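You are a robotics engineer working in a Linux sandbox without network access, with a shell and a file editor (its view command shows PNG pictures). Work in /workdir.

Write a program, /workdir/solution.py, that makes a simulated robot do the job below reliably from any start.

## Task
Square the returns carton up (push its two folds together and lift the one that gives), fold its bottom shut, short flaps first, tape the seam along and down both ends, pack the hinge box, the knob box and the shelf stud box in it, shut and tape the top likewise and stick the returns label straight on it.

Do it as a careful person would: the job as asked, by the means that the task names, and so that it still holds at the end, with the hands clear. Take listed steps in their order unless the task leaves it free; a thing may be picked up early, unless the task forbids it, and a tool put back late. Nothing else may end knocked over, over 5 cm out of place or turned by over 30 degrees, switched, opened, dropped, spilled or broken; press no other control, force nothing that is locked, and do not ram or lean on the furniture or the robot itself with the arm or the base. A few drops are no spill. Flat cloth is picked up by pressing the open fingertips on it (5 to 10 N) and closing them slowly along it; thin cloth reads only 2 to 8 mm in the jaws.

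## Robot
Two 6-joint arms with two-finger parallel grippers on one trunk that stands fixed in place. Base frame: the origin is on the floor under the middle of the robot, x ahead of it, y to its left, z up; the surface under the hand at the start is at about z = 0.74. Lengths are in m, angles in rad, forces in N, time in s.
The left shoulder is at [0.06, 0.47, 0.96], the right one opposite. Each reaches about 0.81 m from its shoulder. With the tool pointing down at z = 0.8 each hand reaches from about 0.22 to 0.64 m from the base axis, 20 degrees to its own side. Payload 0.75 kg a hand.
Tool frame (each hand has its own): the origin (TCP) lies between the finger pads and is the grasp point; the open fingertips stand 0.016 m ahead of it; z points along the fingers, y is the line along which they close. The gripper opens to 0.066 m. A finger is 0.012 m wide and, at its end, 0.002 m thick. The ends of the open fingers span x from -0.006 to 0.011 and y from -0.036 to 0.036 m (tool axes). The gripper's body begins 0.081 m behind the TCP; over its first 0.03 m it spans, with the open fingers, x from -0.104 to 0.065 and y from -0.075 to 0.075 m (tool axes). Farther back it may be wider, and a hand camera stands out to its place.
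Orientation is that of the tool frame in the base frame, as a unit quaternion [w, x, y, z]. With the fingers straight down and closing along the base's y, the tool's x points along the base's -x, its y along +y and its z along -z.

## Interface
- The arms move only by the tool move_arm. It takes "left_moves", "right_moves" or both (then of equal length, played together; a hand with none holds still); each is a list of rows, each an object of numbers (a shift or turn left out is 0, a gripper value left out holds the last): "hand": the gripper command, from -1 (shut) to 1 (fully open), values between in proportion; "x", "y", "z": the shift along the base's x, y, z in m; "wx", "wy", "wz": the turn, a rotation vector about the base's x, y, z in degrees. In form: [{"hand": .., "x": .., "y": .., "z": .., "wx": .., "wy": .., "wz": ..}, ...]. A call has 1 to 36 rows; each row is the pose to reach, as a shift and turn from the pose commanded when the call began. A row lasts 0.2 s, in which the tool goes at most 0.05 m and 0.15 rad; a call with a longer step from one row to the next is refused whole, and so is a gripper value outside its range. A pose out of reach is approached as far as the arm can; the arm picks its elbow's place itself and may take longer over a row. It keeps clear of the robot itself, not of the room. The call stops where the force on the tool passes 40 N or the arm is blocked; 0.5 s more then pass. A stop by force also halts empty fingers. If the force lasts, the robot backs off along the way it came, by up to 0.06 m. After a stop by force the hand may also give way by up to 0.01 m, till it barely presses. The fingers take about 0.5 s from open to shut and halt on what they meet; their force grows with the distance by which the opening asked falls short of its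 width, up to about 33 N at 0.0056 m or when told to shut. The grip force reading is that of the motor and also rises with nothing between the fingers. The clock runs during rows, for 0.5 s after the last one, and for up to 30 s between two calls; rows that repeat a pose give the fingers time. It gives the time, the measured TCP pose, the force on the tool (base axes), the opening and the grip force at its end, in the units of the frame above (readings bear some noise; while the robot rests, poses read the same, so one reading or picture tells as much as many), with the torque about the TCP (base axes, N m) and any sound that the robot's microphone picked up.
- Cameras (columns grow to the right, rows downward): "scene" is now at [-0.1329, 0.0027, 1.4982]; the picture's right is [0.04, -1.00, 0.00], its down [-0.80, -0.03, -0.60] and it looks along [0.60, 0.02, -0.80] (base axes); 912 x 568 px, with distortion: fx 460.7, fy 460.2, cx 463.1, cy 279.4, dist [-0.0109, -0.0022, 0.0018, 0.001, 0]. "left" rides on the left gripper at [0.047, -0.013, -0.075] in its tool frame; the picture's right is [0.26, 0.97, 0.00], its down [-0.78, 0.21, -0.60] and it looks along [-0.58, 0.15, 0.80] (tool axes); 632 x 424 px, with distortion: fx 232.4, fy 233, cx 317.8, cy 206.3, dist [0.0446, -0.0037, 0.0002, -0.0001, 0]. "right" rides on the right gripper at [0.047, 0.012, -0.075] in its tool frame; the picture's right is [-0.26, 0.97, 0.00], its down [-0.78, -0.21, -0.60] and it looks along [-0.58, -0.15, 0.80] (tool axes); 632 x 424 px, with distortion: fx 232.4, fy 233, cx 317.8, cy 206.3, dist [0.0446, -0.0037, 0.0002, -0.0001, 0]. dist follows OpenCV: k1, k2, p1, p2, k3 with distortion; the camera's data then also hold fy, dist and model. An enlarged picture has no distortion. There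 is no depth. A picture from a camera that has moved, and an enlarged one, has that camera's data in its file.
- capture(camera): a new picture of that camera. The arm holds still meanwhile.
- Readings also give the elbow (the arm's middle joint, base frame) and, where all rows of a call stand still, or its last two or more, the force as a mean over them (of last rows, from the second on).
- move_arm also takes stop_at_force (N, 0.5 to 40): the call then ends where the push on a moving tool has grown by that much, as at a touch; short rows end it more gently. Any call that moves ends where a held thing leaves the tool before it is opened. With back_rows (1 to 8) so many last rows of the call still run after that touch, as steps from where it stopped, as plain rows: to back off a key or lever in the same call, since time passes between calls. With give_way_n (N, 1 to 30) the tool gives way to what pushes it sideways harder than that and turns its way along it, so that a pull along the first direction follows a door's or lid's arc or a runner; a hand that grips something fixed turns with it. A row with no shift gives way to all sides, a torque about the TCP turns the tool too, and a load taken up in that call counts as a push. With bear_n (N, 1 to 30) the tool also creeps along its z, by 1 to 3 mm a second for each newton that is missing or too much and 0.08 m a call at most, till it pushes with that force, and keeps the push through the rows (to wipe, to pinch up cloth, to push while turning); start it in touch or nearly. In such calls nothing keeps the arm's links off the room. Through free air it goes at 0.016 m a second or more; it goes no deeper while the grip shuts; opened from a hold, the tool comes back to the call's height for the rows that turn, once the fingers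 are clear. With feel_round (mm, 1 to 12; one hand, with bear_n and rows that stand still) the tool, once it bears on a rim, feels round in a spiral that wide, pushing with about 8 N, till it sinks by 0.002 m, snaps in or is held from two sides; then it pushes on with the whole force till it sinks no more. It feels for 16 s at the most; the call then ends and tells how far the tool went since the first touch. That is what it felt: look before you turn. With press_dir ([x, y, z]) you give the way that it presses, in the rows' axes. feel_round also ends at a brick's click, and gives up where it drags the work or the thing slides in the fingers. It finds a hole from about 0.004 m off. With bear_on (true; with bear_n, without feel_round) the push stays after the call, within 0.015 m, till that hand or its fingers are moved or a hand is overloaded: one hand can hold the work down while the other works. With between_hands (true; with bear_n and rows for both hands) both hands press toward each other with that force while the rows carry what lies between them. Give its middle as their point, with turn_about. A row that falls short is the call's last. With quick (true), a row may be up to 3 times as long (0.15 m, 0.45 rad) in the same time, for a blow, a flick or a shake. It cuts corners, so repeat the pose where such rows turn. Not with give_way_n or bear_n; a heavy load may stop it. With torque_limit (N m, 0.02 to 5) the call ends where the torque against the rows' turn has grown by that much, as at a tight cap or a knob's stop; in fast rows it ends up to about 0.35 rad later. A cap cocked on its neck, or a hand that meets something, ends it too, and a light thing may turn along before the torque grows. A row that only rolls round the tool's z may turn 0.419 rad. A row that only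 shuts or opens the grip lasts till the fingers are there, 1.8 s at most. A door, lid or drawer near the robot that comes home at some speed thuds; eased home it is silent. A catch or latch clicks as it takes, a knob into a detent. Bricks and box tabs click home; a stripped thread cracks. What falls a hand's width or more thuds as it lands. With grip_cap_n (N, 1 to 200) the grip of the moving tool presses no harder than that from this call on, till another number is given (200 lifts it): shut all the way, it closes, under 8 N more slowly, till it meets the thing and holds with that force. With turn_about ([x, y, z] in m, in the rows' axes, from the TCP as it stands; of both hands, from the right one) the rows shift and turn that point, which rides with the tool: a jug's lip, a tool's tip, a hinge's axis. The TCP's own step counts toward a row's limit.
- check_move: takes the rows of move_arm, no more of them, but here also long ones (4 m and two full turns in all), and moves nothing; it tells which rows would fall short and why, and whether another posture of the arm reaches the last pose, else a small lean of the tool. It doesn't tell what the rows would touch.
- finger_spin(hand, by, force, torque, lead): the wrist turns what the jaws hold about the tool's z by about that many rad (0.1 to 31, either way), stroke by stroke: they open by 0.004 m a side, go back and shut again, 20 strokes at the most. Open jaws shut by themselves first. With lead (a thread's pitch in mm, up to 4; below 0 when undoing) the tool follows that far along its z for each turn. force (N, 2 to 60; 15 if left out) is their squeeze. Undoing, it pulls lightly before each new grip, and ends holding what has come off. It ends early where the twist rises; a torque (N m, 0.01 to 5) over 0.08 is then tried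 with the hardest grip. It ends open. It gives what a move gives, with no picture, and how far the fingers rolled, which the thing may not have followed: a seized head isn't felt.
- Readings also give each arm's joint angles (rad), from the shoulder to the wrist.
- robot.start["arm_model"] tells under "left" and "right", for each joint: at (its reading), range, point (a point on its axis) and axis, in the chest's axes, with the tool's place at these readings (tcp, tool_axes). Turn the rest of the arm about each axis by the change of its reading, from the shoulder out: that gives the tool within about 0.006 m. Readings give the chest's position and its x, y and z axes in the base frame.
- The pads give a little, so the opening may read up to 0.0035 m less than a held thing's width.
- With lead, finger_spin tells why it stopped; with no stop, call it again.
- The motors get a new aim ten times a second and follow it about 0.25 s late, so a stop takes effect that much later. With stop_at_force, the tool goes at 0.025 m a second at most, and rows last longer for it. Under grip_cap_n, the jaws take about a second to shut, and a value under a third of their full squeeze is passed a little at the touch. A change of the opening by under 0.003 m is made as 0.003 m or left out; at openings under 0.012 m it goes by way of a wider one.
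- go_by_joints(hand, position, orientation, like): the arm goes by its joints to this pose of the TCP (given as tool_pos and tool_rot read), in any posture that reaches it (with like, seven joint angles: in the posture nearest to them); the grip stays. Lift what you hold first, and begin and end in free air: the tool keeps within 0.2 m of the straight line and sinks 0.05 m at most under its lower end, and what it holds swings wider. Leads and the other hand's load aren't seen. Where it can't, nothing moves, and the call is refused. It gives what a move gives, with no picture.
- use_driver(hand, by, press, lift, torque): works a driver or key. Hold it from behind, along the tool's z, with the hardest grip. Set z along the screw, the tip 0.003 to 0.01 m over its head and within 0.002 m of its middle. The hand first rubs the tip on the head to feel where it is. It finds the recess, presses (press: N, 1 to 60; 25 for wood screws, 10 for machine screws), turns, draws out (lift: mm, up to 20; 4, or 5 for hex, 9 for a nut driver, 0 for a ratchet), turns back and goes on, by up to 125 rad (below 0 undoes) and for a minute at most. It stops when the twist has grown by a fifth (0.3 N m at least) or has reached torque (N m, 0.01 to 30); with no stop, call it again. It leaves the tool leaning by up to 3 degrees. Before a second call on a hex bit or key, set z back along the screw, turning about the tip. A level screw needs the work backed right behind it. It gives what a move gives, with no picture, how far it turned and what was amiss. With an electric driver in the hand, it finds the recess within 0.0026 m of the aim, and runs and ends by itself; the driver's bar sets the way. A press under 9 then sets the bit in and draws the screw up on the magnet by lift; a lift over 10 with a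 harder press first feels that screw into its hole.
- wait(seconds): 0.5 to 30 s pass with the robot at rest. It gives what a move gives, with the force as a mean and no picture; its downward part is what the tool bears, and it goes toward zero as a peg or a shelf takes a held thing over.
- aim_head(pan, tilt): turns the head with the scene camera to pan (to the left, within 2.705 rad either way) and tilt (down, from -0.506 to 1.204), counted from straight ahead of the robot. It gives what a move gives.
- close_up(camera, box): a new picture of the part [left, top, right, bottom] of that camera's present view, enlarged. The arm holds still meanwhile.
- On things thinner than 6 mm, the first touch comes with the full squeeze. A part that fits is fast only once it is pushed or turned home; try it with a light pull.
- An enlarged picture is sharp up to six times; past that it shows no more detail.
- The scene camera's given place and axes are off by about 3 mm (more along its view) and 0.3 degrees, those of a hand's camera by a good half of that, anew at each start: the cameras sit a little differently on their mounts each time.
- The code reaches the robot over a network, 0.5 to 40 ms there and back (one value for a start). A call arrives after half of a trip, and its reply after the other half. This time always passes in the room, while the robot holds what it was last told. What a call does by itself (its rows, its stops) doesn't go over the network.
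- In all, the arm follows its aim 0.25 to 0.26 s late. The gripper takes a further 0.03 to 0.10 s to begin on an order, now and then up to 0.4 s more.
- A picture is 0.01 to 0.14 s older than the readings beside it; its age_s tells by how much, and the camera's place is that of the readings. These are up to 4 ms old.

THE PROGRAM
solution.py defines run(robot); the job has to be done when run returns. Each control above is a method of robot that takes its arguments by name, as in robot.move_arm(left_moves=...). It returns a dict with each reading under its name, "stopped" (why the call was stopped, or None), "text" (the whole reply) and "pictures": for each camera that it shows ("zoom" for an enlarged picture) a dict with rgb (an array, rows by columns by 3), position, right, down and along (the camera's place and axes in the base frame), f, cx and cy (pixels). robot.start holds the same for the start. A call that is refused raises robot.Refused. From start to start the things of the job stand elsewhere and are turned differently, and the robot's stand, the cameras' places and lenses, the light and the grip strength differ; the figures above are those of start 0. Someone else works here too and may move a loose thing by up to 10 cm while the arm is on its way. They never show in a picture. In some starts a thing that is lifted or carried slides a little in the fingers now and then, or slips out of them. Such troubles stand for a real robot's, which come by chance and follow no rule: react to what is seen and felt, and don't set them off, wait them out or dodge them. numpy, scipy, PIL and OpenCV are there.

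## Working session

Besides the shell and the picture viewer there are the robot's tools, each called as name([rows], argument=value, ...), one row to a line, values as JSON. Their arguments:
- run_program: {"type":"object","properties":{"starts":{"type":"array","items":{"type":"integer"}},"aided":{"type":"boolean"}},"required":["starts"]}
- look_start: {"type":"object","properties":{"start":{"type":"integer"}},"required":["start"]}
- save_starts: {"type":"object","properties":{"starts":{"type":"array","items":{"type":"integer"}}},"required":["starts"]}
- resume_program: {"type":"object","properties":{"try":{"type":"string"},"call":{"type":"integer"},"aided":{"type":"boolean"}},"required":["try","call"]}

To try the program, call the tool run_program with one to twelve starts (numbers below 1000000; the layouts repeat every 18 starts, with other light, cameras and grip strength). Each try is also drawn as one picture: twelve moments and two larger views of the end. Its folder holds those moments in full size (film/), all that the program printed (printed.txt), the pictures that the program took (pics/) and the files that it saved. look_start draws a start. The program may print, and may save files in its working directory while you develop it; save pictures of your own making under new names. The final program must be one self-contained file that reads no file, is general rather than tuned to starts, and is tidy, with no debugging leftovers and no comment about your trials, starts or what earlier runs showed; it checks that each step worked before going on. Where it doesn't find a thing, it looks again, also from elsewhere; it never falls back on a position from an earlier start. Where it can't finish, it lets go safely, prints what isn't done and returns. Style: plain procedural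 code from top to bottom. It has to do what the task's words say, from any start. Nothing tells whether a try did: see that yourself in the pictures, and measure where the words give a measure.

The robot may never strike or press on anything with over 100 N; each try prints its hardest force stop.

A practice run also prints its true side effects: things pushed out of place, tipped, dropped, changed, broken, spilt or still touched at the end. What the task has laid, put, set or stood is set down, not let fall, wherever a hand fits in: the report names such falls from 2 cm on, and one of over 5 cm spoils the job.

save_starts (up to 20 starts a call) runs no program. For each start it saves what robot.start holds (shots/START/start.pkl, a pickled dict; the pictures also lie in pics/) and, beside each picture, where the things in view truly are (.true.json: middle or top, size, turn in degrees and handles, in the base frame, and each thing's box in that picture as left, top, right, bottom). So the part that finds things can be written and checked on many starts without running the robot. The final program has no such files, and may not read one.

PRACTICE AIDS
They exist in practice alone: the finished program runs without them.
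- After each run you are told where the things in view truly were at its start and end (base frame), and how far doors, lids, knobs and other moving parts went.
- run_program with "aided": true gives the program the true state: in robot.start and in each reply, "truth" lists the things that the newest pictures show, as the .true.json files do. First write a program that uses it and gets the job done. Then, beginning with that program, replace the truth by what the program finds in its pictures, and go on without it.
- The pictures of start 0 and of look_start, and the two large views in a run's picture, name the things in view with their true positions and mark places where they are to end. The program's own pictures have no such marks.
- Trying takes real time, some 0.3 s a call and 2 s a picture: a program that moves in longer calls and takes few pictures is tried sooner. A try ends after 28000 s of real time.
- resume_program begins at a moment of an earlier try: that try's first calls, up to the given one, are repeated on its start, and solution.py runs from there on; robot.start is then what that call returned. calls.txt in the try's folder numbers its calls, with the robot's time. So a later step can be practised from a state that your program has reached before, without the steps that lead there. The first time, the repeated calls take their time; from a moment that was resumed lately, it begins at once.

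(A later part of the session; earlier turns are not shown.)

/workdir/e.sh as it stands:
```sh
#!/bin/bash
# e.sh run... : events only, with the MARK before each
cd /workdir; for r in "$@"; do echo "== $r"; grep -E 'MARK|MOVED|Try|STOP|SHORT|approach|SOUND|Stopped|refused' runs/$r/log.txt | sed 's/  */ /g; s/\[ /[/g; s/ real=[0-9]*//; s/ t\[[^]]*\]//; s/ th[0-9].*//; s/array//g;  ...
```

run_program(starts=[75,79,80,84,94,99,72,91,82,59,60,69], aided=true)

```text
start 75: the program ran to its end; ended at 1974 s after 1769 calls; force stops 0; side effects: none; picture: runs/157_start75/film.png
truly, at the start (base frame, m): returns carton middle [0.389, -0.041, 0.742], turned -114.0 degrees; hinge box middle [0.442, 0.133, 0.759], turned -9.0 degrees; returns carton inside top [0.348, -0.023, 0.818], turned -114.0 degrees; knob box middle [0.26, 0.187, 0.759], turned -75.0 degrees; shelf stud box middle [0.32, 0.311, 0.754], turned -73.0 degrees; returns label middle [0.451, 0.263, 0.815], turned -75.0 degrees; label feeder middle [0.476, 0.269, 0.777], turned -75.0 degrees; returns carton left wall middle [0.403, -0.008, 0.748], turned to 2.0 degrees (shut 90.0, open 0.0); returns carton front bottom flap middle [0.308, -0.005, 0.742], turned to 0.0 degrees (shut 90.0, open 0.0); returns carton left bottom flap middle [0.326, 0.026, 0.748], turned to 0.0 degrees (shut 90.0, open 0.0); returns carton back wall middle [0.329, -0.178, 0.751], turned to 178.0 degrees (shut 90.0, open 0.0); returns carton back bottom flap middle [0.247, -0.142, 0.751], turned to 0.0 degrees (shut 90.0, open 0.0); returns carton left top flap middle [0.481, -0.043, 0.748], turned to 0.0 degrees (shut 90.0, open 0.0); returns carton front top flap middle [0.47, -0.077, 0.742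], turned to 0.0 degrees (shut 90.0, open 0.0); returns carton back top flap middle [0.41, -0.214, 0.751], turned to 0.0 degrees (shut 90.0, open 0.0); leaflet middle [0.702, -0.026, 0.873], turned -94.0 degrees
truly, at the end (base frame, m): returns carton middle [0.391, -0.068, 0.792], turned 161.0 degrees; hinge box middle [0.423, -0.003, 0.764], turned 72.0 degrees; returns carton inside top [0.415, 0.004, 0.748], turned 161.0 degrees; knob box middle [0.407, 0.0, 0.801], turned -107.0 degrees; shelf stud box middle [0.361, 0.011, 0.761], turned 71.0 degrees; returns label middle [0.422, 0.031, 0.845], turned -110.0 degrees; blue tape gun middle [0.361, -0.407, 0.769], turned 1.0 degrees
truly, parts that move: returns carton left wall turns from 90 (shut) to 0 (open) degrees: 2 at the start, 2 to 135 on the way, 89.2 at the end; returns carton front bottom flap turns from 90 (shut) to 0 (open) degrees: 0 at the start, -1.5 to 90.4 on the way, 90 at the end; returns carton left bottom flap turns from 90 (shut) to 0 (open) degrees: 0 at the start, -4.7 to 148.9 on the way, 89.7 at the end; returns carton back wall turns from 90 (shut) to 0 (open) degrees: 178 at the start, 45 to 178 on the way, 90.8 at the end; returns carton back bottom flap turns from 90 (shut) to 0 (open) degrees: 0 at the start, -7.1 to 90.4 on the way, 90 at the end; returns carton left top flap turns from 90 (shut) to 0 (open) degrees: 0 at the start, -1.5 to 157.7 on the way, 95.4 at the end; returns carton front top flap turns from 90 (shut) to 0 (open) degrees: 0 at the start, -114 to 90.6 on the way, 90.3 at the end; returns carton back top flap turns from 90 (shut) to 0 (open) degrees: 0 at the start, -103.6 to 90.5 on the way, 90.2 at the end
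Trying again, because the tape does not take
Trying again, because the tape does not take
Trying again, because the tape does not take
The carton is packed, taped and labelled.

start 79: the program ran to its end; ended at 1675 s after 1554 calls; force stops 0; side effects: none; picture: runs/157_start79/film.png
truly, at the start (base frame, m): returns carton middle [0.456, -0.183, 0.742], turned -58.0 degrees; hinge box middle [0.47, 0.157, 0.759], turned 29.0 degrees; returns carton inside top [0.419, -0.207, 0.818], turned -58.0 degrees; knob box middle [0.495, 0.004, 0.759], turned 178.0 degrees; shelf stud box middle [0.642, -0.072, 0.754], turned 24.0 degrees; returns label middle [0.66, 0.116, 0.815], turned -66.0 degrees; returns carton front bottom flap middle [0.381, -0.231, 0.742], turned to 0.0 degrees (shut 90.0, open 0.0); returns carton left bottom flap middle [0.366, -0.199, 0.748], turned to 0.0 degrees (shut 90.0, open 0.0); returns carton back bottom flap middle [0.461, -0.358, 0.751], turned to 0.0 degrees (shut 90.0, open 0.0); returns carton left wall middle [0.438, -0.154, 0.748], turned to 2.0 degrees (shut 90.0, open 0.0); returns carton back wall middle [0.536, -0.31, 0.751], turned to 178.0 degrees (shut 90.0, open 0.0); returns carton left top flap middle [0.51, -0.109, 0.748], turned to 0.0 degrees (shut 90.0, open 0.0); returns carton front top flap middle [0.532, -0.136, 0.742], turned to 0.0 degrees (shut 90.0, open 0.0); returns carton back top flap middle [0.611, -0.263, 0.751], turned to 0.0 degrees (shut 90.0, open 0.0); label feeder middle [0.684, 0.127, 0.777], turned -66.0 degrees
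truly, at the end (base frame, m): returns carton middle [0.415, -0.153, 0.792], turned 160.0 degrees; hinge box middle [0.452, -0.092, 0.764], turned 71.0 degrees; knob box middle [0.44, -0.082, 0.801], turned 73.0 degrees; shelf stud box middle [0.39, -0.065, 0.761], turned 73.0 degrees; returns label middle [0.448, -0.056, 0.845], turned -110.0 degrees; blue tape gun middle [0.57, -0.607, 0.769], turned -7.0 degrees
truly, parts that move: returns carton front bottom flap turns from 90 (shut) to 0 (open) degrees: 0 at the start, -0.2 to 90.4 on the way, 89.9 at the end; returns carton left bottom flap turns from 90 (shut) to 0 (open) degrees: 0 at the start, -8.3 to 151.4 on the way, 89.7 at the end; returns carton back bottom flap turns from 90 (shut) to 0 (open) degrees: 0 at the start, -10.3 to 90.4 on the way, 89.9 at the end; returns carton left wall turns from 90 (shut) to 0 (open) degrees: 2 at the start, 2 to 135 on the way, 89.3 at the end; returns carton back wall turns from 90 (shut) to 0 (open) degrees: 178 at the start, 45 to 178 on the way, 90.7 at the end; returns carton left top flap turns from 90 (shut) to 0 (open) degrees: 0 at the start, -1.9 to 156.1 on the way, 94.5 at the end; returns carton front top flap turns from 90 (shut) to 0 (open) degrees: 0 at the start, -98.7 to 90.6 on the way, 90 at the end; returns carton back top flap turns from 90 (shut) to 0 (open) degrees: 0 at the start, -107.1 to 90.4 on the way, 90.2 at the end
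   MOVED #102 knob box [29. 10.  0.] 0 hand 0.05
   MOVED #179 shelf stud box [-33.   6.   0.] 0 hand 0.04
The carton is packed, taped and labelled.

start 80: the program ran to its end; ended at 1586 s after 1419 calls; force stops 0; side effects: none; picture: runs/157_start80/film.png
truly, at the start (base frame, m): returns carton middle [0.421, -0.145, 0.742], turned -117.0 degrees; hinge box middle [0.334, 0.161, 0.759], turned -1.0 degrees; returns carton inside top [0.382, -0.125, 0.818], turned -117.0 degrees; knob box middle [0.467, 0.048, 0.759], turned -174.0 degrees; shelf stud box middle [0.596, -0.041, 0.754], turned -97.0 degrees; returns label middle [0.574, 0.118, 0.815], turned -91.0 degrees; returns carton back top flap middle [0.432, -0.319, 0.751], turned to 0.0 degrees (shut 90.0, open 0.0); returns carton back wall middle [0.353, -0.279, 0.751], turned to 178.0 degrees (shut 90.0, open 0.0); returns carton front top flap middle [0.5, -0.186, 0.742], turned to 0.0 degrees (shut 90.0, open 0.0); returns carton left top flap middle [0.513, -0.152, 0.748], turned to 0.0 degrees (shut 90.0, open 0.0); returns carton left wall middle [0.437, -0.114, 0.748], turned to 2.0 degrees (shut 90.0, open 0.0); returns carton back bottom flap middle [0.274, -0.239, 0.751], turned to 0.0 degrees (shut 90.0, open 0.0); label feeder middle [0.6, 0.117, 0.777], turned -91.0 degrees; returns carton front bottom flap middle [0.342, -0.105, 0.742], turned to 0.0 degrees (shut 90.0, open 0.0); returns carton left bottom flap middle [0.361, -0.075, 0.748], turned to 0.0 degrees (shut 90.0, open 0.0); leaflet middle [0.749, -0.246, 0.873], turned -89.0 degrees
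truly, at the end (base frame, m): returns carton middle [0.395, -0.086, 0.792], turned 157.0 degrees; hinge box middle [0.436, -0.02, 0.765], turned 71.0 degrees; returns carton inside top [0.425, -0.015, 0.748], turned 157.0 degrees; knob box middle [0.422, -0.019, 0.802], turned -108.0 degrees; shelf stud box middle [0.373, -0.003, 0.761], turned -106.0 degrees; returns label middle [0.431, 0.008, 0.845], turned -114.0 degrees; blue tape gun middle [0.522, -0.565, 0.769], turned 2.0 degrees
truly, parts that move: returns carton back top flap turns from 90 (shut) to 0 (open) degrees: 0 at the start, -114.6 to 90.4 on the way, 90.2 at the end; returns carton back wall turns from 90 (shut) to 0 (open) degrees: 178 at the start, 45 to 178 on the way, 92.2 at the end; returns carton front top flap turns from 90 (shut) to 0 (open) degrees: 0 at the start, -114.6 to 90.5 on the way, 90 at the end; returns carton left top flap turns from 90 (shut) to 0 (open) degrees: 0 at the start, -1.4 to 156.1 on the way, 94.5 at the end; returns carton left wall turns from 90 (shut) to 0 (open) degrees: 2 at the start, 2 to 135 on the way, 87.8 at the end; returns carton back bottom flap turns from 90 (shut) to 0 (open) degrees: 0 at the start, -11.4 to 90.4 on the way, 90 at the end; returns carton front bottom flap turns from 90 (shut) to 0 (open) degrees: 0 at the start, 0 to 90.4 on the way, 90 at the end; returns carton left bottom flap turns from 90 (shut) to 0 (open) degrees: 0 at the start, -9.6 to 151.7 on the way, 89.7 at the end
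   MOVED #134 shelf stud box [-31.  34.   0.] 1 hand 0.08
   MOVED #135 shelf stud box [-13.  13.   0.] 0 hand 0.10
Trying again, because the shelf stud box is not under the hand
   STOP #825 stopped in row 4 (left hand): the held thing left the tool; the commanded pose is now the measured one
Trying again, because the hinge box has slipped
The carton is packed, taped and labelled.

start 84: the program ran to its end; ended at 1664 s after 1471 calls; force stops 0; side effects: none; picture: runs/157_start84/film.png
truly, at the start (base frame, m): hinge box middle [0.503, -0.082, 0.759], turned -149.0 degrees; returns carton inside top [0.468, -0.253, 0.818], turned -110.0 degrees; knob box middle [0.487, 0.038, 0.759], turned 85.0 degrees; shelf stud box middle [0.358, -0.124, 0.754], turned -162.0 degrees; returns label middle [0.578, 0.049, 0.815], turned -80.0 degrees; returns carton back bottom flap middle [0.376, -0.379, 0.751], turned to 0.0 degrees (shut 90.0, open 0.0); returns carton right bottom flap middle [0.368, -0.414, 0.744], turned to -0.0 degrees (shut 90.0, open 0.0); returns carton back wall middle [0.459, -0.409, 0.751], turned to 178.0 degrees (shut 90.0, open 0.0); returns carton front bottom flap middle [0.426, -0.238, 0.742], turned to 0.0 degrees (shut 90.0, open 0.0); returns carton left bottom flap middle [0.441, -0.206, 0.748], turned to 0.0 degrees (shut 90.0, open 0.0); returns carton left wall middle [0.521, -0.235, 0.748], turned to 2.0 degrees (shut 90.0, open 0.0); returns carton back top flap middle [0.543, -0.439, 0.751], turned to 0.0 degrees (shut 90.0, open 0.0); returns carton front top flap middle [0.593, -0.298, 0.742], turned to 0.0 degrees (shut 90.0, open 0.0); returns carton left top flap middle [0.601, -0.263, 0.748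], turned to 0.0 degrees (shut 90.0, open 0.0); blue tape gun middle [0.494, -0.665, 0.769], turned 3.0 degrees; label feeder middle [0.604, 0.053, 0.777], turned -80.0 degrees
truly, at the end (base frame, m): returns carton middle [0.39, -0.224, 0.792], turned 160.0 degrees; hinge box middle [0.426, -0.159, 0.764], turned -108.0 degrees; knob box middle [0.413, -0.156, 0.801], turned -108.0 degrees; shelf stud box middle [0.367, -0.138, 0.761], turned -108.0 degrees; returns label middle [0.421, -0.129, 0.845], turned -110.0 degrees; blue tape gun middle [0.493, -0.662, 0.769], turned 5.0 degrees
truly, parts that move: returns carton back bottom flap turns from 90 (shut) to 0 (open) degrees: 0 at the start, -8 to 90.4 on the way, 90 at the end; returns carton right bottom flap turns from 90 (shut) to 0 (open) degrees: -0 at the start, -11.5 to 151.8 on the way, 89.7 at the end; returns carton back wall turns from 90 (shut) to 0 (open) degrees: 178 at the start, 45 to 178 on the way, 88.8 at the end; returns carton front bottom flap turns from 90 (shut) to 0 (open) degrees: 0 at the start, -0.1 to 90.4 on the way, 90 at the end; returns carton left bottom flap turns from 90 (shut) to 0 (open) degrees: 0 at the start, -8.2 to 146.9 on the way, 89.7 at the end; returns carton left wall turns from 90 (shut) to 0 (open) degrees: 2 at the start, 2 to 135 on the way, 91.2 at the end; returns carton back top flap turns from 90 (shut) to 0 (open) degrees: 0 at the start, -108.6 to 90 on the way, 89.9 at the end; returns carton front top flap turns from 90 (shut) to 0 (open) degrees: 0 at the start, -114 to 90.3 on the way, 89.9 at the end
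   MOVED #76 knob box [-33.   5.   0.] 0 hand 0.04
   MOVED #204 hinge box [-23.  33.   0.] 1 hand 0.05
The carton is packed, taped and labelled.

start 94: the program ran to its end; ended at 1554 s after 1389 calls; force stops 0; side effects: none; picture: runs/157_start94/film.png
truly, at the start (base frame, m): returns carton middle [0.434, -0.154, 0.742], turned -91.0 degrees; hinge box middle [0.503, 0.21, 0.759], turned -86.0 degrees; returns carton inside top [0.389, -0.153, 0.818], turned -91.0 degrees; knob box middle [0.385, 0.104, 0.759], turned 10.0 degrees; shelf stud box middle [0.616, 0.061, 0.754], turned -178.0 degrees; returns label middle [0.605, 0.189, 0.815], turned -106.0 degrees; returns carton left bottom flap middle [0.349, -0.117, 0.748], turned to 0.0 degrees (shut 90.0, open 0.0); label feeder middle [0.63, 0.182, 0.777], turned -106.0 degrees; returns carton front bottom flap middle [0.345, -0.152, 0.742], turned to 0.0 degrees (shut 90.0, open 0.0); returns carton left wall middle [0.434, -0.118, 0.748], turned to 2.0 degrees (shut 90.0, open 0.0); returns carton back bottom flap middle [0.343, -0.302, 0.751], turned to 0.0 degrees (shut 90.0, open 0.0); returns carton left top flap middle [0.519, -0.12, 0.748], turned to 0.0 degrees (shut 90.0, open 0.0); returns carton back wall middle [0.432, -0.303, 0.751], turned to 178.0 degrees (shut 90.0, open 0.0); returns carton front top flap middle [0.523, -0.155, 0.742], turned to 0.0 degrees (shut 90.0, open 0.0); returns carton back top flap middle [0.52, -0.305, 0.751], turned to 0.0 degrees (shut 90.0, open 0.0)
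truly, at the end (base frame, m): returns carton middle [0.394, -0.057, 0.792], turned 161.0 degrees; hinge box middle [0.43, 0.009, 0.764], turned 71.0 degrees; knob box middle [0.414, 0.011, 0.801], turned 71.0 degrees; shelf stud box middle [0.369, 0.027, 0.761], turned 71.0 degrees; returns label middle [0.427, 0.038, 0.845], turned -109.0 degrees; blue tape gun middle [0.516, -0.513, 0.769], turned 11.0 degrees
truly, parts that move: returns carton left bottom flap turns from 90 (shut) to 0 (open) degrees: 0 at the start, -11.6 to 148.5 on the way, 89.7 at the end; returns carton front bottom flap turns from 90 (shut) to 0 (open) degrees: 0 at the start, -0.2 to 90.3 on the way, 90 at the end; returns carton left wall turns from 90 (shut) to 0 (open) degrees: 2 at the start, 2 to 135 on the way, 89.7 at the end; returns carton back bottom flap turns from 90 (shut) to 0 (open) degrees: 0 at the start, -10.5 to 90.3 on the way, 90 at the end; returns carton left top flap turns from 90 (shut) to 0 (open) degrees: 0 at the start, -1.4 to 155.4 on the way, 94.2 at the end; returns carton back wall turns from 90 (shut) to 0 (open) degrees: 178 at the start, 45 to 178 on the way, 90.3 at the end; returns carton front top flap turns from 90 (shut) to 0 (open) degrees: 0 at the start, -114.2 to 90.4 on the way, 90 at the end; returns carton back top flap turns from 90 (shut) to 0 (open) degrees: 0 at the start, -105.5 to 90.4 on the way, 90.2 at the end
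Trying again, because a finger has landed on or beside the hinge box
The carton is packed, taped and labelled.

start 99: the program ran to its end; ended at 1783 s after 1564 calls; force stops 0; side effects: none; picture: runs/157_start99/film.png
truly, at the start (base frame, m): returns carton middle [0.306, -0.247, 0.742], turned -90.0 degrees; hinge box middle [0.245, 0.158, 0.759], turned -104.0 degrees; returns carton inside top [0.262, -0.247, 0.818], turned -90.0 degrees; knob box middle [0.239, -0.03, 0.759], turned 106.0 degrees; shelf stud box middle [0.402, -0.079, 0.754], turned -24.0 degrees; returns label middle [0.365, 0.119, 0.815], turned -54.0 degrees; label feeder middle [0.386, 0.134, 0.777], turned -54.0 degrees; leaflet middle [0.609, -0.269, 0.873], turned -92.0 degrees; returns carton back top flap middle [0.395, -0.397, 0.751], turned to 0.0 degrees (shut 90.0, open 0.0); returns carton front top flap middle [0.395, -0.247, 0.742], turned to 0.0 degrees (shut 90.0, open 0.0); returns carton left top flap middle [0.391, -0.212, 0.748], turned to 0.0 degrees (shut 90.0, open 0.0); returns carton back wall middle [0.306, -0.397, 0.751], turned to 178.0 degrees (shut 90.0, open 0.0); returns carton left wall middle [0.307, -0.212, 0.748], turned to 2.0 degrees (shut 90.0, open 0.0); returns carton back bottom flap middle [0.217, -0.397, 0.751], turned to 0.0 degrees (shut 90.0, open 0.0); returns carton front bottom flap middle [0.218, -0.247, 0.742], turned to 0.0 degrees (shut 90.0, open 0.0); returns carton left bottom flap middle [0.222, -0.212, 0.748], turned to 0.0 degrees (shut 90.0, open 0.0)
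truly, at the end (base frame, m): returns carton middle [0.338, -0.139, 0.792], turned 151.0 degrees; hinge box middle [0.383, -0.078, 0.764], turned -117.0 degrees; knob box middle [0.37, -0.077, 0.802], turned -116.0 degrees; shelf stud box middle [0.324, -0.054, 0.761], turned 62.0 degrees; returns label middle [0.383, -0.047, 0.845], turned -119.0 degrees; blue tape gun middle [0.36, -0.659, 0.769], turned -11.0 degrees
truly, parts that move: returns carton back top flap turns from 90 (shut) to 0 (open) degrees: 0 at the start, -109.7 to 90.3 on the way, 90.1 at the end; returns carton front top flap turns from 90 (shut) to 0 (open) degrees: 0 at the start, -117.2 to 90.3 on the way, 89.9 at the end; returns carton left top flap turns from 90 (shut) to 0 (open) degrees: 0 at the start, -1.9 to 156.7 on the way, 94.7 at the end; returns carton back wall turns from 90 (shut) to 0 (open) degrees: 178 at the start, 45 to 178 on the way, 92.1 at the end; returns carton left wall turns from 90 (shut) to 0 (open) degrees: 2 at the start, 2 to 135 on the way, 87.9 at the end; returns carton back bottom flap turns from 90 (shut) to 0 (open) degrees: 0 at the start, -9.8 to 90.4 on the way, 89.9 at the end; returns carton front bottom flap turns from 90 (shut) to 0 (open) degrees: 0 at the start, -0.2 to 90.4 on the way, 89.9 at the end; returns carton left bottom flap turns from 90 (shut) to 0 (open) degrees: 0 at the start, -8.5 to 151.3 on the way, 89.7 at the end
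The carton is packed, taped and labelled.

start 72: the program ran to its end; ended at 1454 s after 1306 calls; force stops 0; side effects: none; picture: runs/157_start72/film.png
truly, at the start (base frame, m): returns carton middle [0.375, -0.132, 0.742], turned -90.0 degrees; hinge box middle [0.338, 0.208, 0.759], turned -56.0 degrees; returns carton inside top [0.331, -0.133, 0.818], turned -90.0 degrees; knob box middle [0.325, 0.058, 0.759], turned 24.0 degrees; shelf stud box middle [0.531, 0.038, 0.754], turned 117.0 degrees; returns label middle [0.523, 0.204, 0.815], turned -117.0 degrees; returns carton left bottom flap middle [0.29, -0.098, 0.748], turned to 0.0 degrees (shut 90.0, open 0.0); returns carton front bottom flap middle [0.287, -0.133, 0.742], turned to 0.0 degrees (shut 90.0, open 0.0); returns carton left wall middle [0.375, -0.097, 0.748], turned to 2.0 degrees (shut 90.0, open 0.0); returns carton back bottom flap middle [0.288, -0.283, 0.751], turned to 0.0 degrees (shut 90.0, open 0.0); returns carton back wall middle [0.376, -0.282, 0.751], turned to 178.0 degrees (shut 90.0, open 0.0); returns carton left top flap middle [0.46, -0.097, 0.748], turned to 0.0 degrees (shut 90.0, open 0.0); returns carton front top flap middle [0.464, -0.132, 0.742], turned to 0.0 degrees (shut 90.0, open 0.0); returns carton back top flap middle [0.465, -0.282, 0.751], turned to 0.0 degrees (shut 90.0, open 0.0); label feeder middle [0.546, 0.193, 0.777], turned -117.0 degrees
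truly, at the end (base frame, m): returns carton middle [0.397, -0.092, 0.792], turned 159.0 degrees; hinge box middle [0.437, -0.022, 0.765], turned -108.0 degrees; returns carton inside top [0.424, -0.02, 0.748], turned 159.0 degrees; knob box middle [0.422, -0.025, 0.802], turned 73.0 degrees; shelf stud box middle [0.373, -0.009, 0.761], turned -108.0 degrees; returns label middle [0.433, 0.005, 0.846], turned -111.0 degrees; blue tape gun middle [0.5, -0.541, 0.769], turned 11.0 degrees
truly, parts that move: returns carton left bottom flap turns from 90 (shut) to 0 (open) degrees: 0 at the start, -4.2 to 152.5 on the way, 89.7 at the end; returns carton front bottom flap turns from 90 (shut) to 0 (open) degrees: 0 at the start, -1.5 to 90.4 on the way, 90 at the end; returns carton left wall turns from 90 (shut) to 0 (open) degrees: 2 at the start, 2 to 135 on the way, 88.1 at the end; returns carton back bottom flap turns from 90 (shut) to 0 (open) degrees: 0 at the start, -10.9 to 90.4 on the way, 90 at the end; returns carton back wall turns from 90 (shut) to 0 (open) degrees: 178 at the start, 45 to 178 on the way, 91.9 at the end; returns carton left top flap turns from 90 (shut) to 0 (open) degrees: 0 at the start, -1.4 to 156.2 on the way, 94.6 at the end; returns carton front top flap turns from 90 (shut) to 0 (open) degrees: 0 at the start, -106.4 to 90.5 on the way, 90.1 at the end; returns carton back top flap turns from 90 (shut) to 0 (open) degrees: 0 at the start, -114.8 to 90.4 on the way, 90.2 at the end
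The carton is packed, taped and labelled.

start 91: the program ran to its end; ended at 1376 s after 1232 calls; force stops 0; side effects: none; picture: runs/157_start91/film.png
truly, at the start (base frame, m): returns carton middle [0.434, -0.083, 0.742], turned -79.0 degrees; hinge box middle [0.262, 0.247, 0.759], turned 177.0 degrees; returns carton inside top [0.39, -0.092, 0.818], turned -79.0 degrees; knob box middle [0.282, 0.078, 0.759], turned 100.0 degrees; shelf stud box middle [0.428, 0.098, 0.754], turned -31.0 degrees; returns label middle [0.401, 0.24, 0.815], turned -64.0 degrees; label feeder middle [0.424, 0.252, 0.777], turned -64.0 degrees; returns carton left bottom flap middle [0.344, -0.065, 0.748], turned to 0.0 degrees (shut 90.0, open 0.0); returns carton front bottom flap middle [0.347, -0.1, 0.742], turned to 0.0 degrees (shut 90.0, open 0.0); returns carton left wall middle [0.427, -0.049, 0.748], turned to 2.0 degrees (shut 90.0, open 0.0); returns carton back bottom flap middle [0.375, -0.247, 0.751], turned to 0.0 degrees (shut 90.0, open 0.0); returns carton back wall middle [0.462, -0.23, 0.751], turned to 178.0 degrees (shut 90.0, open 0.0); returns carton left top flap middle [0.511, -0.032, 0.748], turned to 0.0 degrees (shut 90.0, open 0.0); returns carton front top flap middle [0.521, -0.066, 0.742], turned to 0.0 degrees (shut 90.0, open 0.0); returns carton back top flap middle [0.55, -0.213, 0.751], turned to 0.0 degrees (shut 90.0, open 0.0); leaflet middle [0.72, -0.114, 0.873], turned -78.0 degrees
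truly, at the end (base frame, m): returns carton middle [0.371, -0.103, 0.792], turned -175.0 degrees; hinge box middle [0.376, -0.034, 0.764], turned -85.0 degrees; knob box middle [0.365, -0.037, 0.802], turned 97.0 degrees; shelf stud box middle [0.308, -0.041, 0.761], turned 95.0 degrees; returns label middle [0.401, 0.24, 0.815], turned -64.0 degrees; blue tape gun middle [0.493, -0.544, 0.769], turned 16.0 degrees
truly, parts that move: returns carton left bottom flap turns from 90 (shut) to 0 (open) degrees: 0 at the start, -10.2 to 144.4 on the way, 89.7 at the end; returns carton front bottom flap turns from 90 (shut) to 0 (open) degrees: 0 at the start, -0.2 to 90.3 on the way, 90 at the end; returns carton left wall turns from 90 (shut) to 0 (open) degrees: 2 at the start, 2 to 135 on the way, 89.6 at the end; returns carton back bottom flap turns from 90 (shut) to 0 (open) degrees: 0 at the start, -10.2 to 90.4 on the way, 90 at the end; returns carton back wall turns from 90 (shut) to 0 (open) degrees: 178 at the start, 45 to 178 on the way, 90.4 at the end; returns carton left top flap turns from 90 (shut) to 0 (open) degrees: 0 at the start, -2 to 157.3 on the way, 95.6 at the end; returns carton front top flap turns from 90 (shut) to 0 (open) degrees: 0 at the start, -115.9 to 90.5 on the way, 78.1 at the end; returns carton back top flap turns from 90 (shut) to 0 (open) degrees: 0 at the start, -104.3 to 90.5 on the way, 78.2 at the end
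Trying again, because the tape does not take
Trying again, because the tape does not take
Stopped, because the tape does not take. Not done: taping its top, labelling it.

start 82: the program ran to its end; ended at 1150 s after 974 calls; force stops 0; side effects: none; picture: runs/157_start82/film.png
truly, at the start (base frame, m): returns carton middle [0.397, -0.164, 0.742], turned -112.0 degrees; hinge box middle [0.38, 0.108, 0.759], turned -76.0 degrees; returns carton inside top [0.355, -0.148, 0.818], turned -112.0 degrees; knob box middle [0.25, 0.039, 0.759], turned 84.0 degrees; shelf stud box middle [0.529, -0.006, 0.754], turned 94.0 degrees; returns label middle [0.47, 0.125, 0.815], turned -90.0 degrees; returns carton back top flap middle [0.424, -0.336, 0.751], turned to 0.0 degrees (shut 90.0, open 0.0); returns carton back wall middle [0.342, -0.303, 0.751], turned to 178.0 degrees (shut 90.0, open 0.0); label feeder middle [0.496, 0.125, 0.777], turned -90.0 degrees; returns carton front top flap middle [0.479, -0.196, 0.742], turned to 0.0 degrees (shut 90.0, open 0.0); returns carton left top flap middle [0.488, -0.162, 0.748], turned to 0.0 degrees (shut 90.0, open 0.0); returns carton left bottom flap middle [0.33, -0.1, 0.748], turned to 0.0 degrees (shut 90.0, open 0.0); leaflet middle [0.719, -0.25, 0.873], turned -90.0 degrees; returns carton left wall middle [0.409, -0.131, 0.748], turned to 2.0 degrees (shut 90.0, open 0.0); returns carton back bottom flap middle [0.259, -0.271, 0.751], turned to 0.0 degrees (shut 90.0, open 0.0); returns carton front bottom flap middle [0.314, -0.131, 0.742], turned to 0.0 degrees (shut 90.0, open 0.0)
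truly, at the end (base frame, m): returns carton middle [0.386, -0.125, 0.792], turned -168.0 degrees; hinge box middle [0.349, 0.377, 0.759], turned -117.0 degrees; returns carton inside top [0.37, -0.05, 0.748], turned -168.0 degrees; knob box middle [0.269, 0.28, 0.759], turned 11.0 degrees; shelf stud box middle [0.603, 0.018, 0.754], turned 92.0 degrees; returns label middle [0.465, 0.132, 0.815], turned -94.0 degrees; blue tape gun middle [0.383, -0.581, 0.769], turned 10.0 degrees
truly, parts that move: returns carton back top flap turns from 90 (shut) to 0 (open) degrees: 0 at the start, -104.7 to 12.7 on the way, -57.5 at the end; returns carton back wall turns from 90 (shut) to 0 (open) degrees: 178 at the start, 45 to 178 on the way, 92.6 at the end; returns carton front top flap turns from 90 (shut) to 0 (open) degrees: 0 at the start, -105.4 to 5.7 on the way, -58.1 at the end; returns carton left top flap turns from 90 (shut) to 0 (open) degrees: 0 at the start, -1.9 to 0 on the way, -1.1 at the end; returns carton left bottom flap turns from 90 (shut) to 0 (open) degrees: 0 at the start, -9.2 to 151.1 on the way, 89.8 at the end; returns carton left wall turns from 90 (shut) to 0 (open) degrees: 2 at the start, 2 to 135 on the way, 87.4 at the end; returns carton back bottom flap turns from 90 (shut) to 0 (open) degrees: 0 at the start, -9.4 to 90.3 on the way, 90.1 at the end; returns carton front bottom flap turns from 90 (shut) to 0 (open) degrees: 0 at the start, -0.2 to 90.4 on the way, 90 at the end
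   MOVED #104 hinge box [-36.  -2.   0.] 25 hand 0.05
   MOVED #134 shelf stud box [53. 17.  0.] -2 hand 0.08
Trying again, because the shelf stud box is not under the hand
   MOVED #136 shelf stud box [21.  7.  0.] 0 hand 0.10
Trying again, because the shelf stud box is not under the hand
Trying again, because the shelf stud box is not under the hand
Stopped, because a finger has landed on or beside the shelf stud box. Not done: packing the boxes, folding its top shut, taping its top, labelling it.

start 59: the program ran to its end; ended at 702 s after 615 calls; force stops 0; side effects: none; picture: runs/157_start59/film.png
truly, at the start (base frame, m): hinge box middle [0.448, 0.242, 0.759], turned 179.0 degrees; returns carton inside top [0.463, -0.145, 0.818], turned -100.0 degrees; knob box middle [0.351, 0.072, 0.759], turned 33.0 degrees; shelf stud box middle [0.526, 0.04, 0.754], turned 158.0 degrees; returns label middle [0.585, 0.174, 0.815], turned -97.0 degrees; returns carton left bottom flap middle [0.429, -0.103, 0.748], turned to 0.0 degrees (shut 90.0, open 0.0); returns carton front bottom flap middle [0.419, -0.137, 0.742], turned to 0.0 degrees (shut 90.0, open 0.0); returns carton back bottom flap middle [0.394, -0.285, 0.751], turned to 0.0 degrees (shut 90.0, open 0.0); label feeder middle [0.611, 0.17, 0.777], turned -97.0 degrees; returns carton left wall middle [0.513, -0.118, 0.748], turned to 2.0 degrees (shut 90.0, open 0.0); returns carton right bottom flap middle [0.392, -0.32, 0.744], turned to -0.0 degrees (shut 90.0, open 0.0); returns carton back wall middle [0.482, -0.3, 0.751], turned to 178.0 degrees (shut 90.0, open 0.0)
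truly, at the end (base frame, m): returns carton middle [0.402, -0.08, 0.866], turned -17.0 degrees; hinge box middle [0.448, 0.242, 0.759], turned 179.0 degrees; returns carton inside top [0.424, -0.006, 0.911], turned -17.0 degrees; knob box middle [0.436, 0.433, 0.759], turned -150.0 degrees; shelf stud box middle [0.517, 0.35, 0.754], turned 61.0 degrees; returns label middle [0.585, 0.174, 0.815], turned -97.0 degrees; blue tape gun middle [0.517, -0.552, 0.769], turned 40.0 degrees
truly, parts that move: returns carton left bottom flap turns from 90 (shut) to 0 (open) degrees: 0 at the start, -11.2 to 150.9 on the way, 91.6 at the end; returns carton front bottom flap turns from 90 (shut) to 0 (open) degrees: 0 at the start, -1.5 to 90.4 on the way, 78.8 at the end; returns carton back bottom flap turns from 90 (shut) to 0 (open) degrees: 0 at the start, -10.1 to 90.4 on the way, 78.7 at the end; returns carton left wall turns from 90 (shut) to 0 (open) degrees: 2 at the start, 2 to 135 on the way, 87.4 at the end; returns carton right bottom flap turns from 90 (shut) to 0 (open) degrees: -0 at the start, -6.2 to 151.9 on the way, 92.2 at the end; returns carton back wall turns from 90 (shut) to 0 (open) degrees: 178 at the start, 45 to 178 on the way, 92.6 at the end; returns carton back top flap turns from 90 (shut) to 0 (open) degrees: 0 at the start, -1.3 to 8.6 on the way, 2.1 at the end; returns carton front top flap turns from 90 (shut) to 0 (open) degrees: 0 at the start, -0.8 to 5.1 on the way, 1.6 at the end
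   MOVED #61 knob box [56. 10.  0.] 0 hand 0.07
   MOVED #62 knob box [38.  7.  0.] -2 hand 0.09
Trying again, because the knob box is not under the hand
Trying again, because the tape does not take
Trying again, because the tape does not take
Stopped, because the tape does not take. Not done: taping its bottom, packing the boxes, folding its top shut, taping its top, labelling it.

start 60: the program ran to its end; ended at 759 s after 644 calls; force stops 1, the hardest at 40 N; side effects: none; picture: runs/157_start60/film.png
truly, at the start (base frame, m): returns carton middle [0.424, -0.061, 0.742], turned -84.0 degrees; hinge box middle [0.448, 0.281, 0.759], turned -33.0 degrees; returns carton inside top [0.38, -0.066, 0.818], turned -84.0 degrees; knob box middle [0.37, 0.113, 0.759], turned 163.0 degrees; shelf stud box middle [0.526, 0.162, 0.754], turned 54.0 degrees; returns label middle [0.557, 0.31, 0.815], turned -95.0 degrees; returns carton front bottom flap middle [0.336, -0.071, 0.742], turned to 0.0 degrees (shut 90.0, open 0.0); returns carton left bottom flap middle [0.336, -0.036, 0.748], turned to 0.0 degrees (shut 90.0, open 0.0); returns carton back bottom flap middle [0.352, -0.22, 0.751], turned to 0.0 degrees (shut 90.0, open 0.0); returns carton left wall middle [0.42, -0.026, 0.748], turned to 2.0 degrees (shut 90.0, open 0.0); returns carton back wall middle [0.441, -0.21, 0.751], turned to 178.0 degrees (shut 90.0, open 0.0); returns carton left top flap middle [0.504, -0.017, 0.748], turned to 0.0 degrees (shut 90.0, open 0.0); returns carton front top flap middle [0.512, -0.051, 0.742], turned to 0.0 degrees (shut 90.0, open 0.0); label feeder middle [0.583, 0.308, 0.777], turned -95.0 degrees; returns carton back top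 flap middle [0.529, -0.2, 0.751], turned to 0.0 degrees (shut 90.0, open 0.0); blue tape gun middle [0.436, -0.401, 0.769], turned 14.0 degrees
truly, at the end (base frame, m): returns carton middle [0.403, 0.067, 0.866], turned 163.0 degrees; hinge box middle [0.448, 0.281, 0.759], turned -33.0 degrees; returns carton inside top [0.38, -0.006, 0.911], turned 163.0 degrees; knob box middle [0.379, 0.535, 0.759], turned 61.0 degrees; shelf stud box middle [0.523, 0.538, 0.754], turned -149.0 degrees; returns label middle [0.557, 0.31, 0.815], turned -95.0 degrees
truly, parts that move: returns carton front bottom flap turns from 90 (shut) to 0 (open) degrees: 0 at the start, 0 to 90.4 on the way, 90 at the end; returns carton left bottom flap turns from 90 (shut) to 0 (open) degrees: 0 at the start, -11.8 to 151.7 on the way, 92 at the end; returns carton back bottom flap turns from 90 (shut) to 0 (open) degrees: 0 at the start, -7.6 to 90.4 on the way, 90.2 at the end; returns carton left wall turns from 90 (shut) to 0 (open) degrees: 2 at the start, 2 to 135 on the way, 91.2 at the end; returns carton back wall turns from 90 (shut) to 0 (open) degrees: 178 at the start, 45 to 178 on the way, 88.8 at the end; returns carton left top flap turns from 90 (shut) to 0 (open) degrees: 0 at the start, -1.5 to 1.3 on the way, 1.3 at the end; returns carton front top flap turns from 90 (shut) to 0 (open) degrees: 0 at the start, -1.8 to 6.5 on the way, 0.3 at the end; returns carton back top flap turns from 90 (shut) to 0 (open) degrees: 0 at the start, -1.1 to 10.9 on the way, 0.6 at the end
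#74 stopped in row 4 (left hand): the held thing left the tool; the commanded pose is now the measured one
Trying again, because the knob box has slipped
   STOP #516 stopped in row 1 (right hand): the force on the tool passed its limit at 40 N (the readings are from after the stop); the commanded pose 
Trying again, because the fingers have missed the handle of the tape gun
   STOP #628 stopped in row 1 (right hand): the held thing left the tool; the commanded pose is now the measured one
Trying again, because the tape gun has slipped or caught
Stopped, because the tape gun lies out of reach. Not done: taping its bottom, packing the boxes, folding its top shut, taping its top, labelling it.

start 69: the program ran to its end; ended at 360 s after 288 calls; force stops 0; side effects: none; picture: runs/157_start69/film.png
truly, at the start (base frame, m): returns carton middle [0.487, -0.051, 0.742], turned -94.0 degrees; hinge box middle [0.426, 0.257, 0.759], turned 18.0 degrees; returns carton inside top [0.443, -0.049, 0.818], turned -94.0 degrees; knob box middle [0.371, 0.374, 0.759], turned -42.0 degrees; shelf stud box middle [0.451, 0.124, 0.754], turned 58.0 degrees; returns label middle [0.54, 0.332, 0.815], turned -80.0 degrees; label feeder middle [0.566, 0.337, 0.777], turned -80.0 degrees; returns carton left bottom flap middle [0.405, -0.011, 0.748], turned to 0.0 degrees (shut 90.0, open 0.0); returns carton front bottom flap middle [0.399, -0.046, 0.742], turned to 0.0 degrees (shut 90.0, open 0.0); returns carton back bottom flap middle [0.389, -0.195, 0.751], turned to 0.0 degrees (shut 90.0, open 0.0); returns carton left wall middle [0.489, -0.016, 0.748], turned to 2.0 degrees (shut 90.0, open 0.0); returns carton right bottom flap middle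 [0.391, -0.231, 0.744], turned to -0.0 degrees (shut 90.0, open 0.0); returns carton back wall middle [0.478, -0.201, 0.751], turned to 178.0 degrees (shut 90.0, open 0.0); returns carton left top flap middle [0.574, -0.022, 0.748], turned to 0.0 degrees (shut 90.0, open 0.0); returns carton front top flap middle [0.576, -0.057, 0.742], turned to 0.0 degrees (shut 90.0, open 0.0); returns carton back top flap middle [0.567, -0.207, 0.751], turned to 0.0 degrees (shut 90.0, open 0.0)
truly, at the end (base frame, m): hinge box middle [0.437, 0.534, 0.759], turned -120.0 degrees; returns carton inside top [0.414, -0.027, 0.818], turned -90.0 degrees; knob box middle [0.371, 0.374, 0.759], turned -42.0 degrees; shelf stud box middle [0.54, 0.495, 0.754], turned -118.0 degrees; returns label middle [0.54, 0.332, 0.815], turned -80.0 degrees; blue tape gun middle [0.519, -0.462, 0.769], turned -15.0 degrees
truly, parts that move: returns carton left bottom flap turns from 90 (shut) to 0 (open) degrees: 0 at the start, 0 to 0 on the way, 0 at the end; returns carton front bottom flap turns from 90 (shut) to 0 (open) degrees: 0 at the start, 0 to 0 on the way, 0 at the end; returns carton back bottom flap turns from 90 (shut) to 0 (open) degrees: 0 at the start, 0 to 0 on the way, 0 at the end; returns carton left wall turns from 90 (shut) to 0 (open) degrees: 2 at the start, 2 to 2 on the way, 2 at the end; returns carton right bottom flap turns from 90 (shut) to 0 (open) degrees: -0 at the start, -0 to -0 on the way, -0 at the end; returns carton back wall turns from 90 (shut) to 0 (open) degrees: 178 at the start, 178 to 178 on the way, 178 at the end; returns carton left top flap turns from 90 (shut) to 0 (open) degrees: 0 at the start, 0 to 0 on the way, 0 at the end; returns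 carton front top flap turns from 90 (shut) to 0 (open) degrees: 0 at the start, 0 to 0 on the way, 0 at the end
Trying again, because the carton has stayed flat
Trying again, because the carton has stayed flat
Stopped, because the carton has stayed flat. Not done: squaring the carton up, folding its bottom shut, taping its bottom, packing the boxes, folding
```

```bash
cd /workdir; cp -r src dev/src_157; ./e.sh 157_start91 157_start59 157_start75; cat r.sh
```

```text
== 157_start91
[929:take_gun] TRY the tape does not take
[1034:take_gun] TRY the tape does not take
[1135:take_gun] Stopped, because the tape does not take. Not done: taping its top, labelling it.
== 157_start59
[56:get_bearings]  MOVED #61 knob box [56. 10. 0.] 0 hand 0.07
 MOVED #62 knob box [38. 7. 0.] -2 hand 0.09
TRY the knob box is not under the hand
[326:take_gun] TRY the tape does not take
[427:take_gun] TRY the tape does not take
[529:take_gun] Stopped, because the tape does not take. Not done: taping its bottom, packing the boxes, folding its top shut, taping its top, lab
== 157_start75
[954:take_gun] TRY the tape does not take
[1056:take_gun]  SHORT #1129 left (row 1: the arm would meet the robot's body; short by 0.005 m and 0.017 rad)
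the robot refused go_by_joints: it found no way there; nothing moved
[1252:take_gun] TRY the tape does not take
[1349:take_gun] TRY the tape does not take
#!/bin/bash
# r.sh run first last : roller log between calls, short
cd /workdir; grep -E '^    #' runs/$1*/log.txt | awk -v a=$2 -v b=$3 '{n=substr($1,2)+0} n>=a&&n<=b' | sed 's/  */ /g; s/\. / /g; s/\.\]/]/g; s/\[ /[/g; s/ TRUE//; s/ lag/ L/; s/-0\([] ]\)/0\1/g' | sed "${CUT:-s/ C\[.*//}" | cut -c1-100
```

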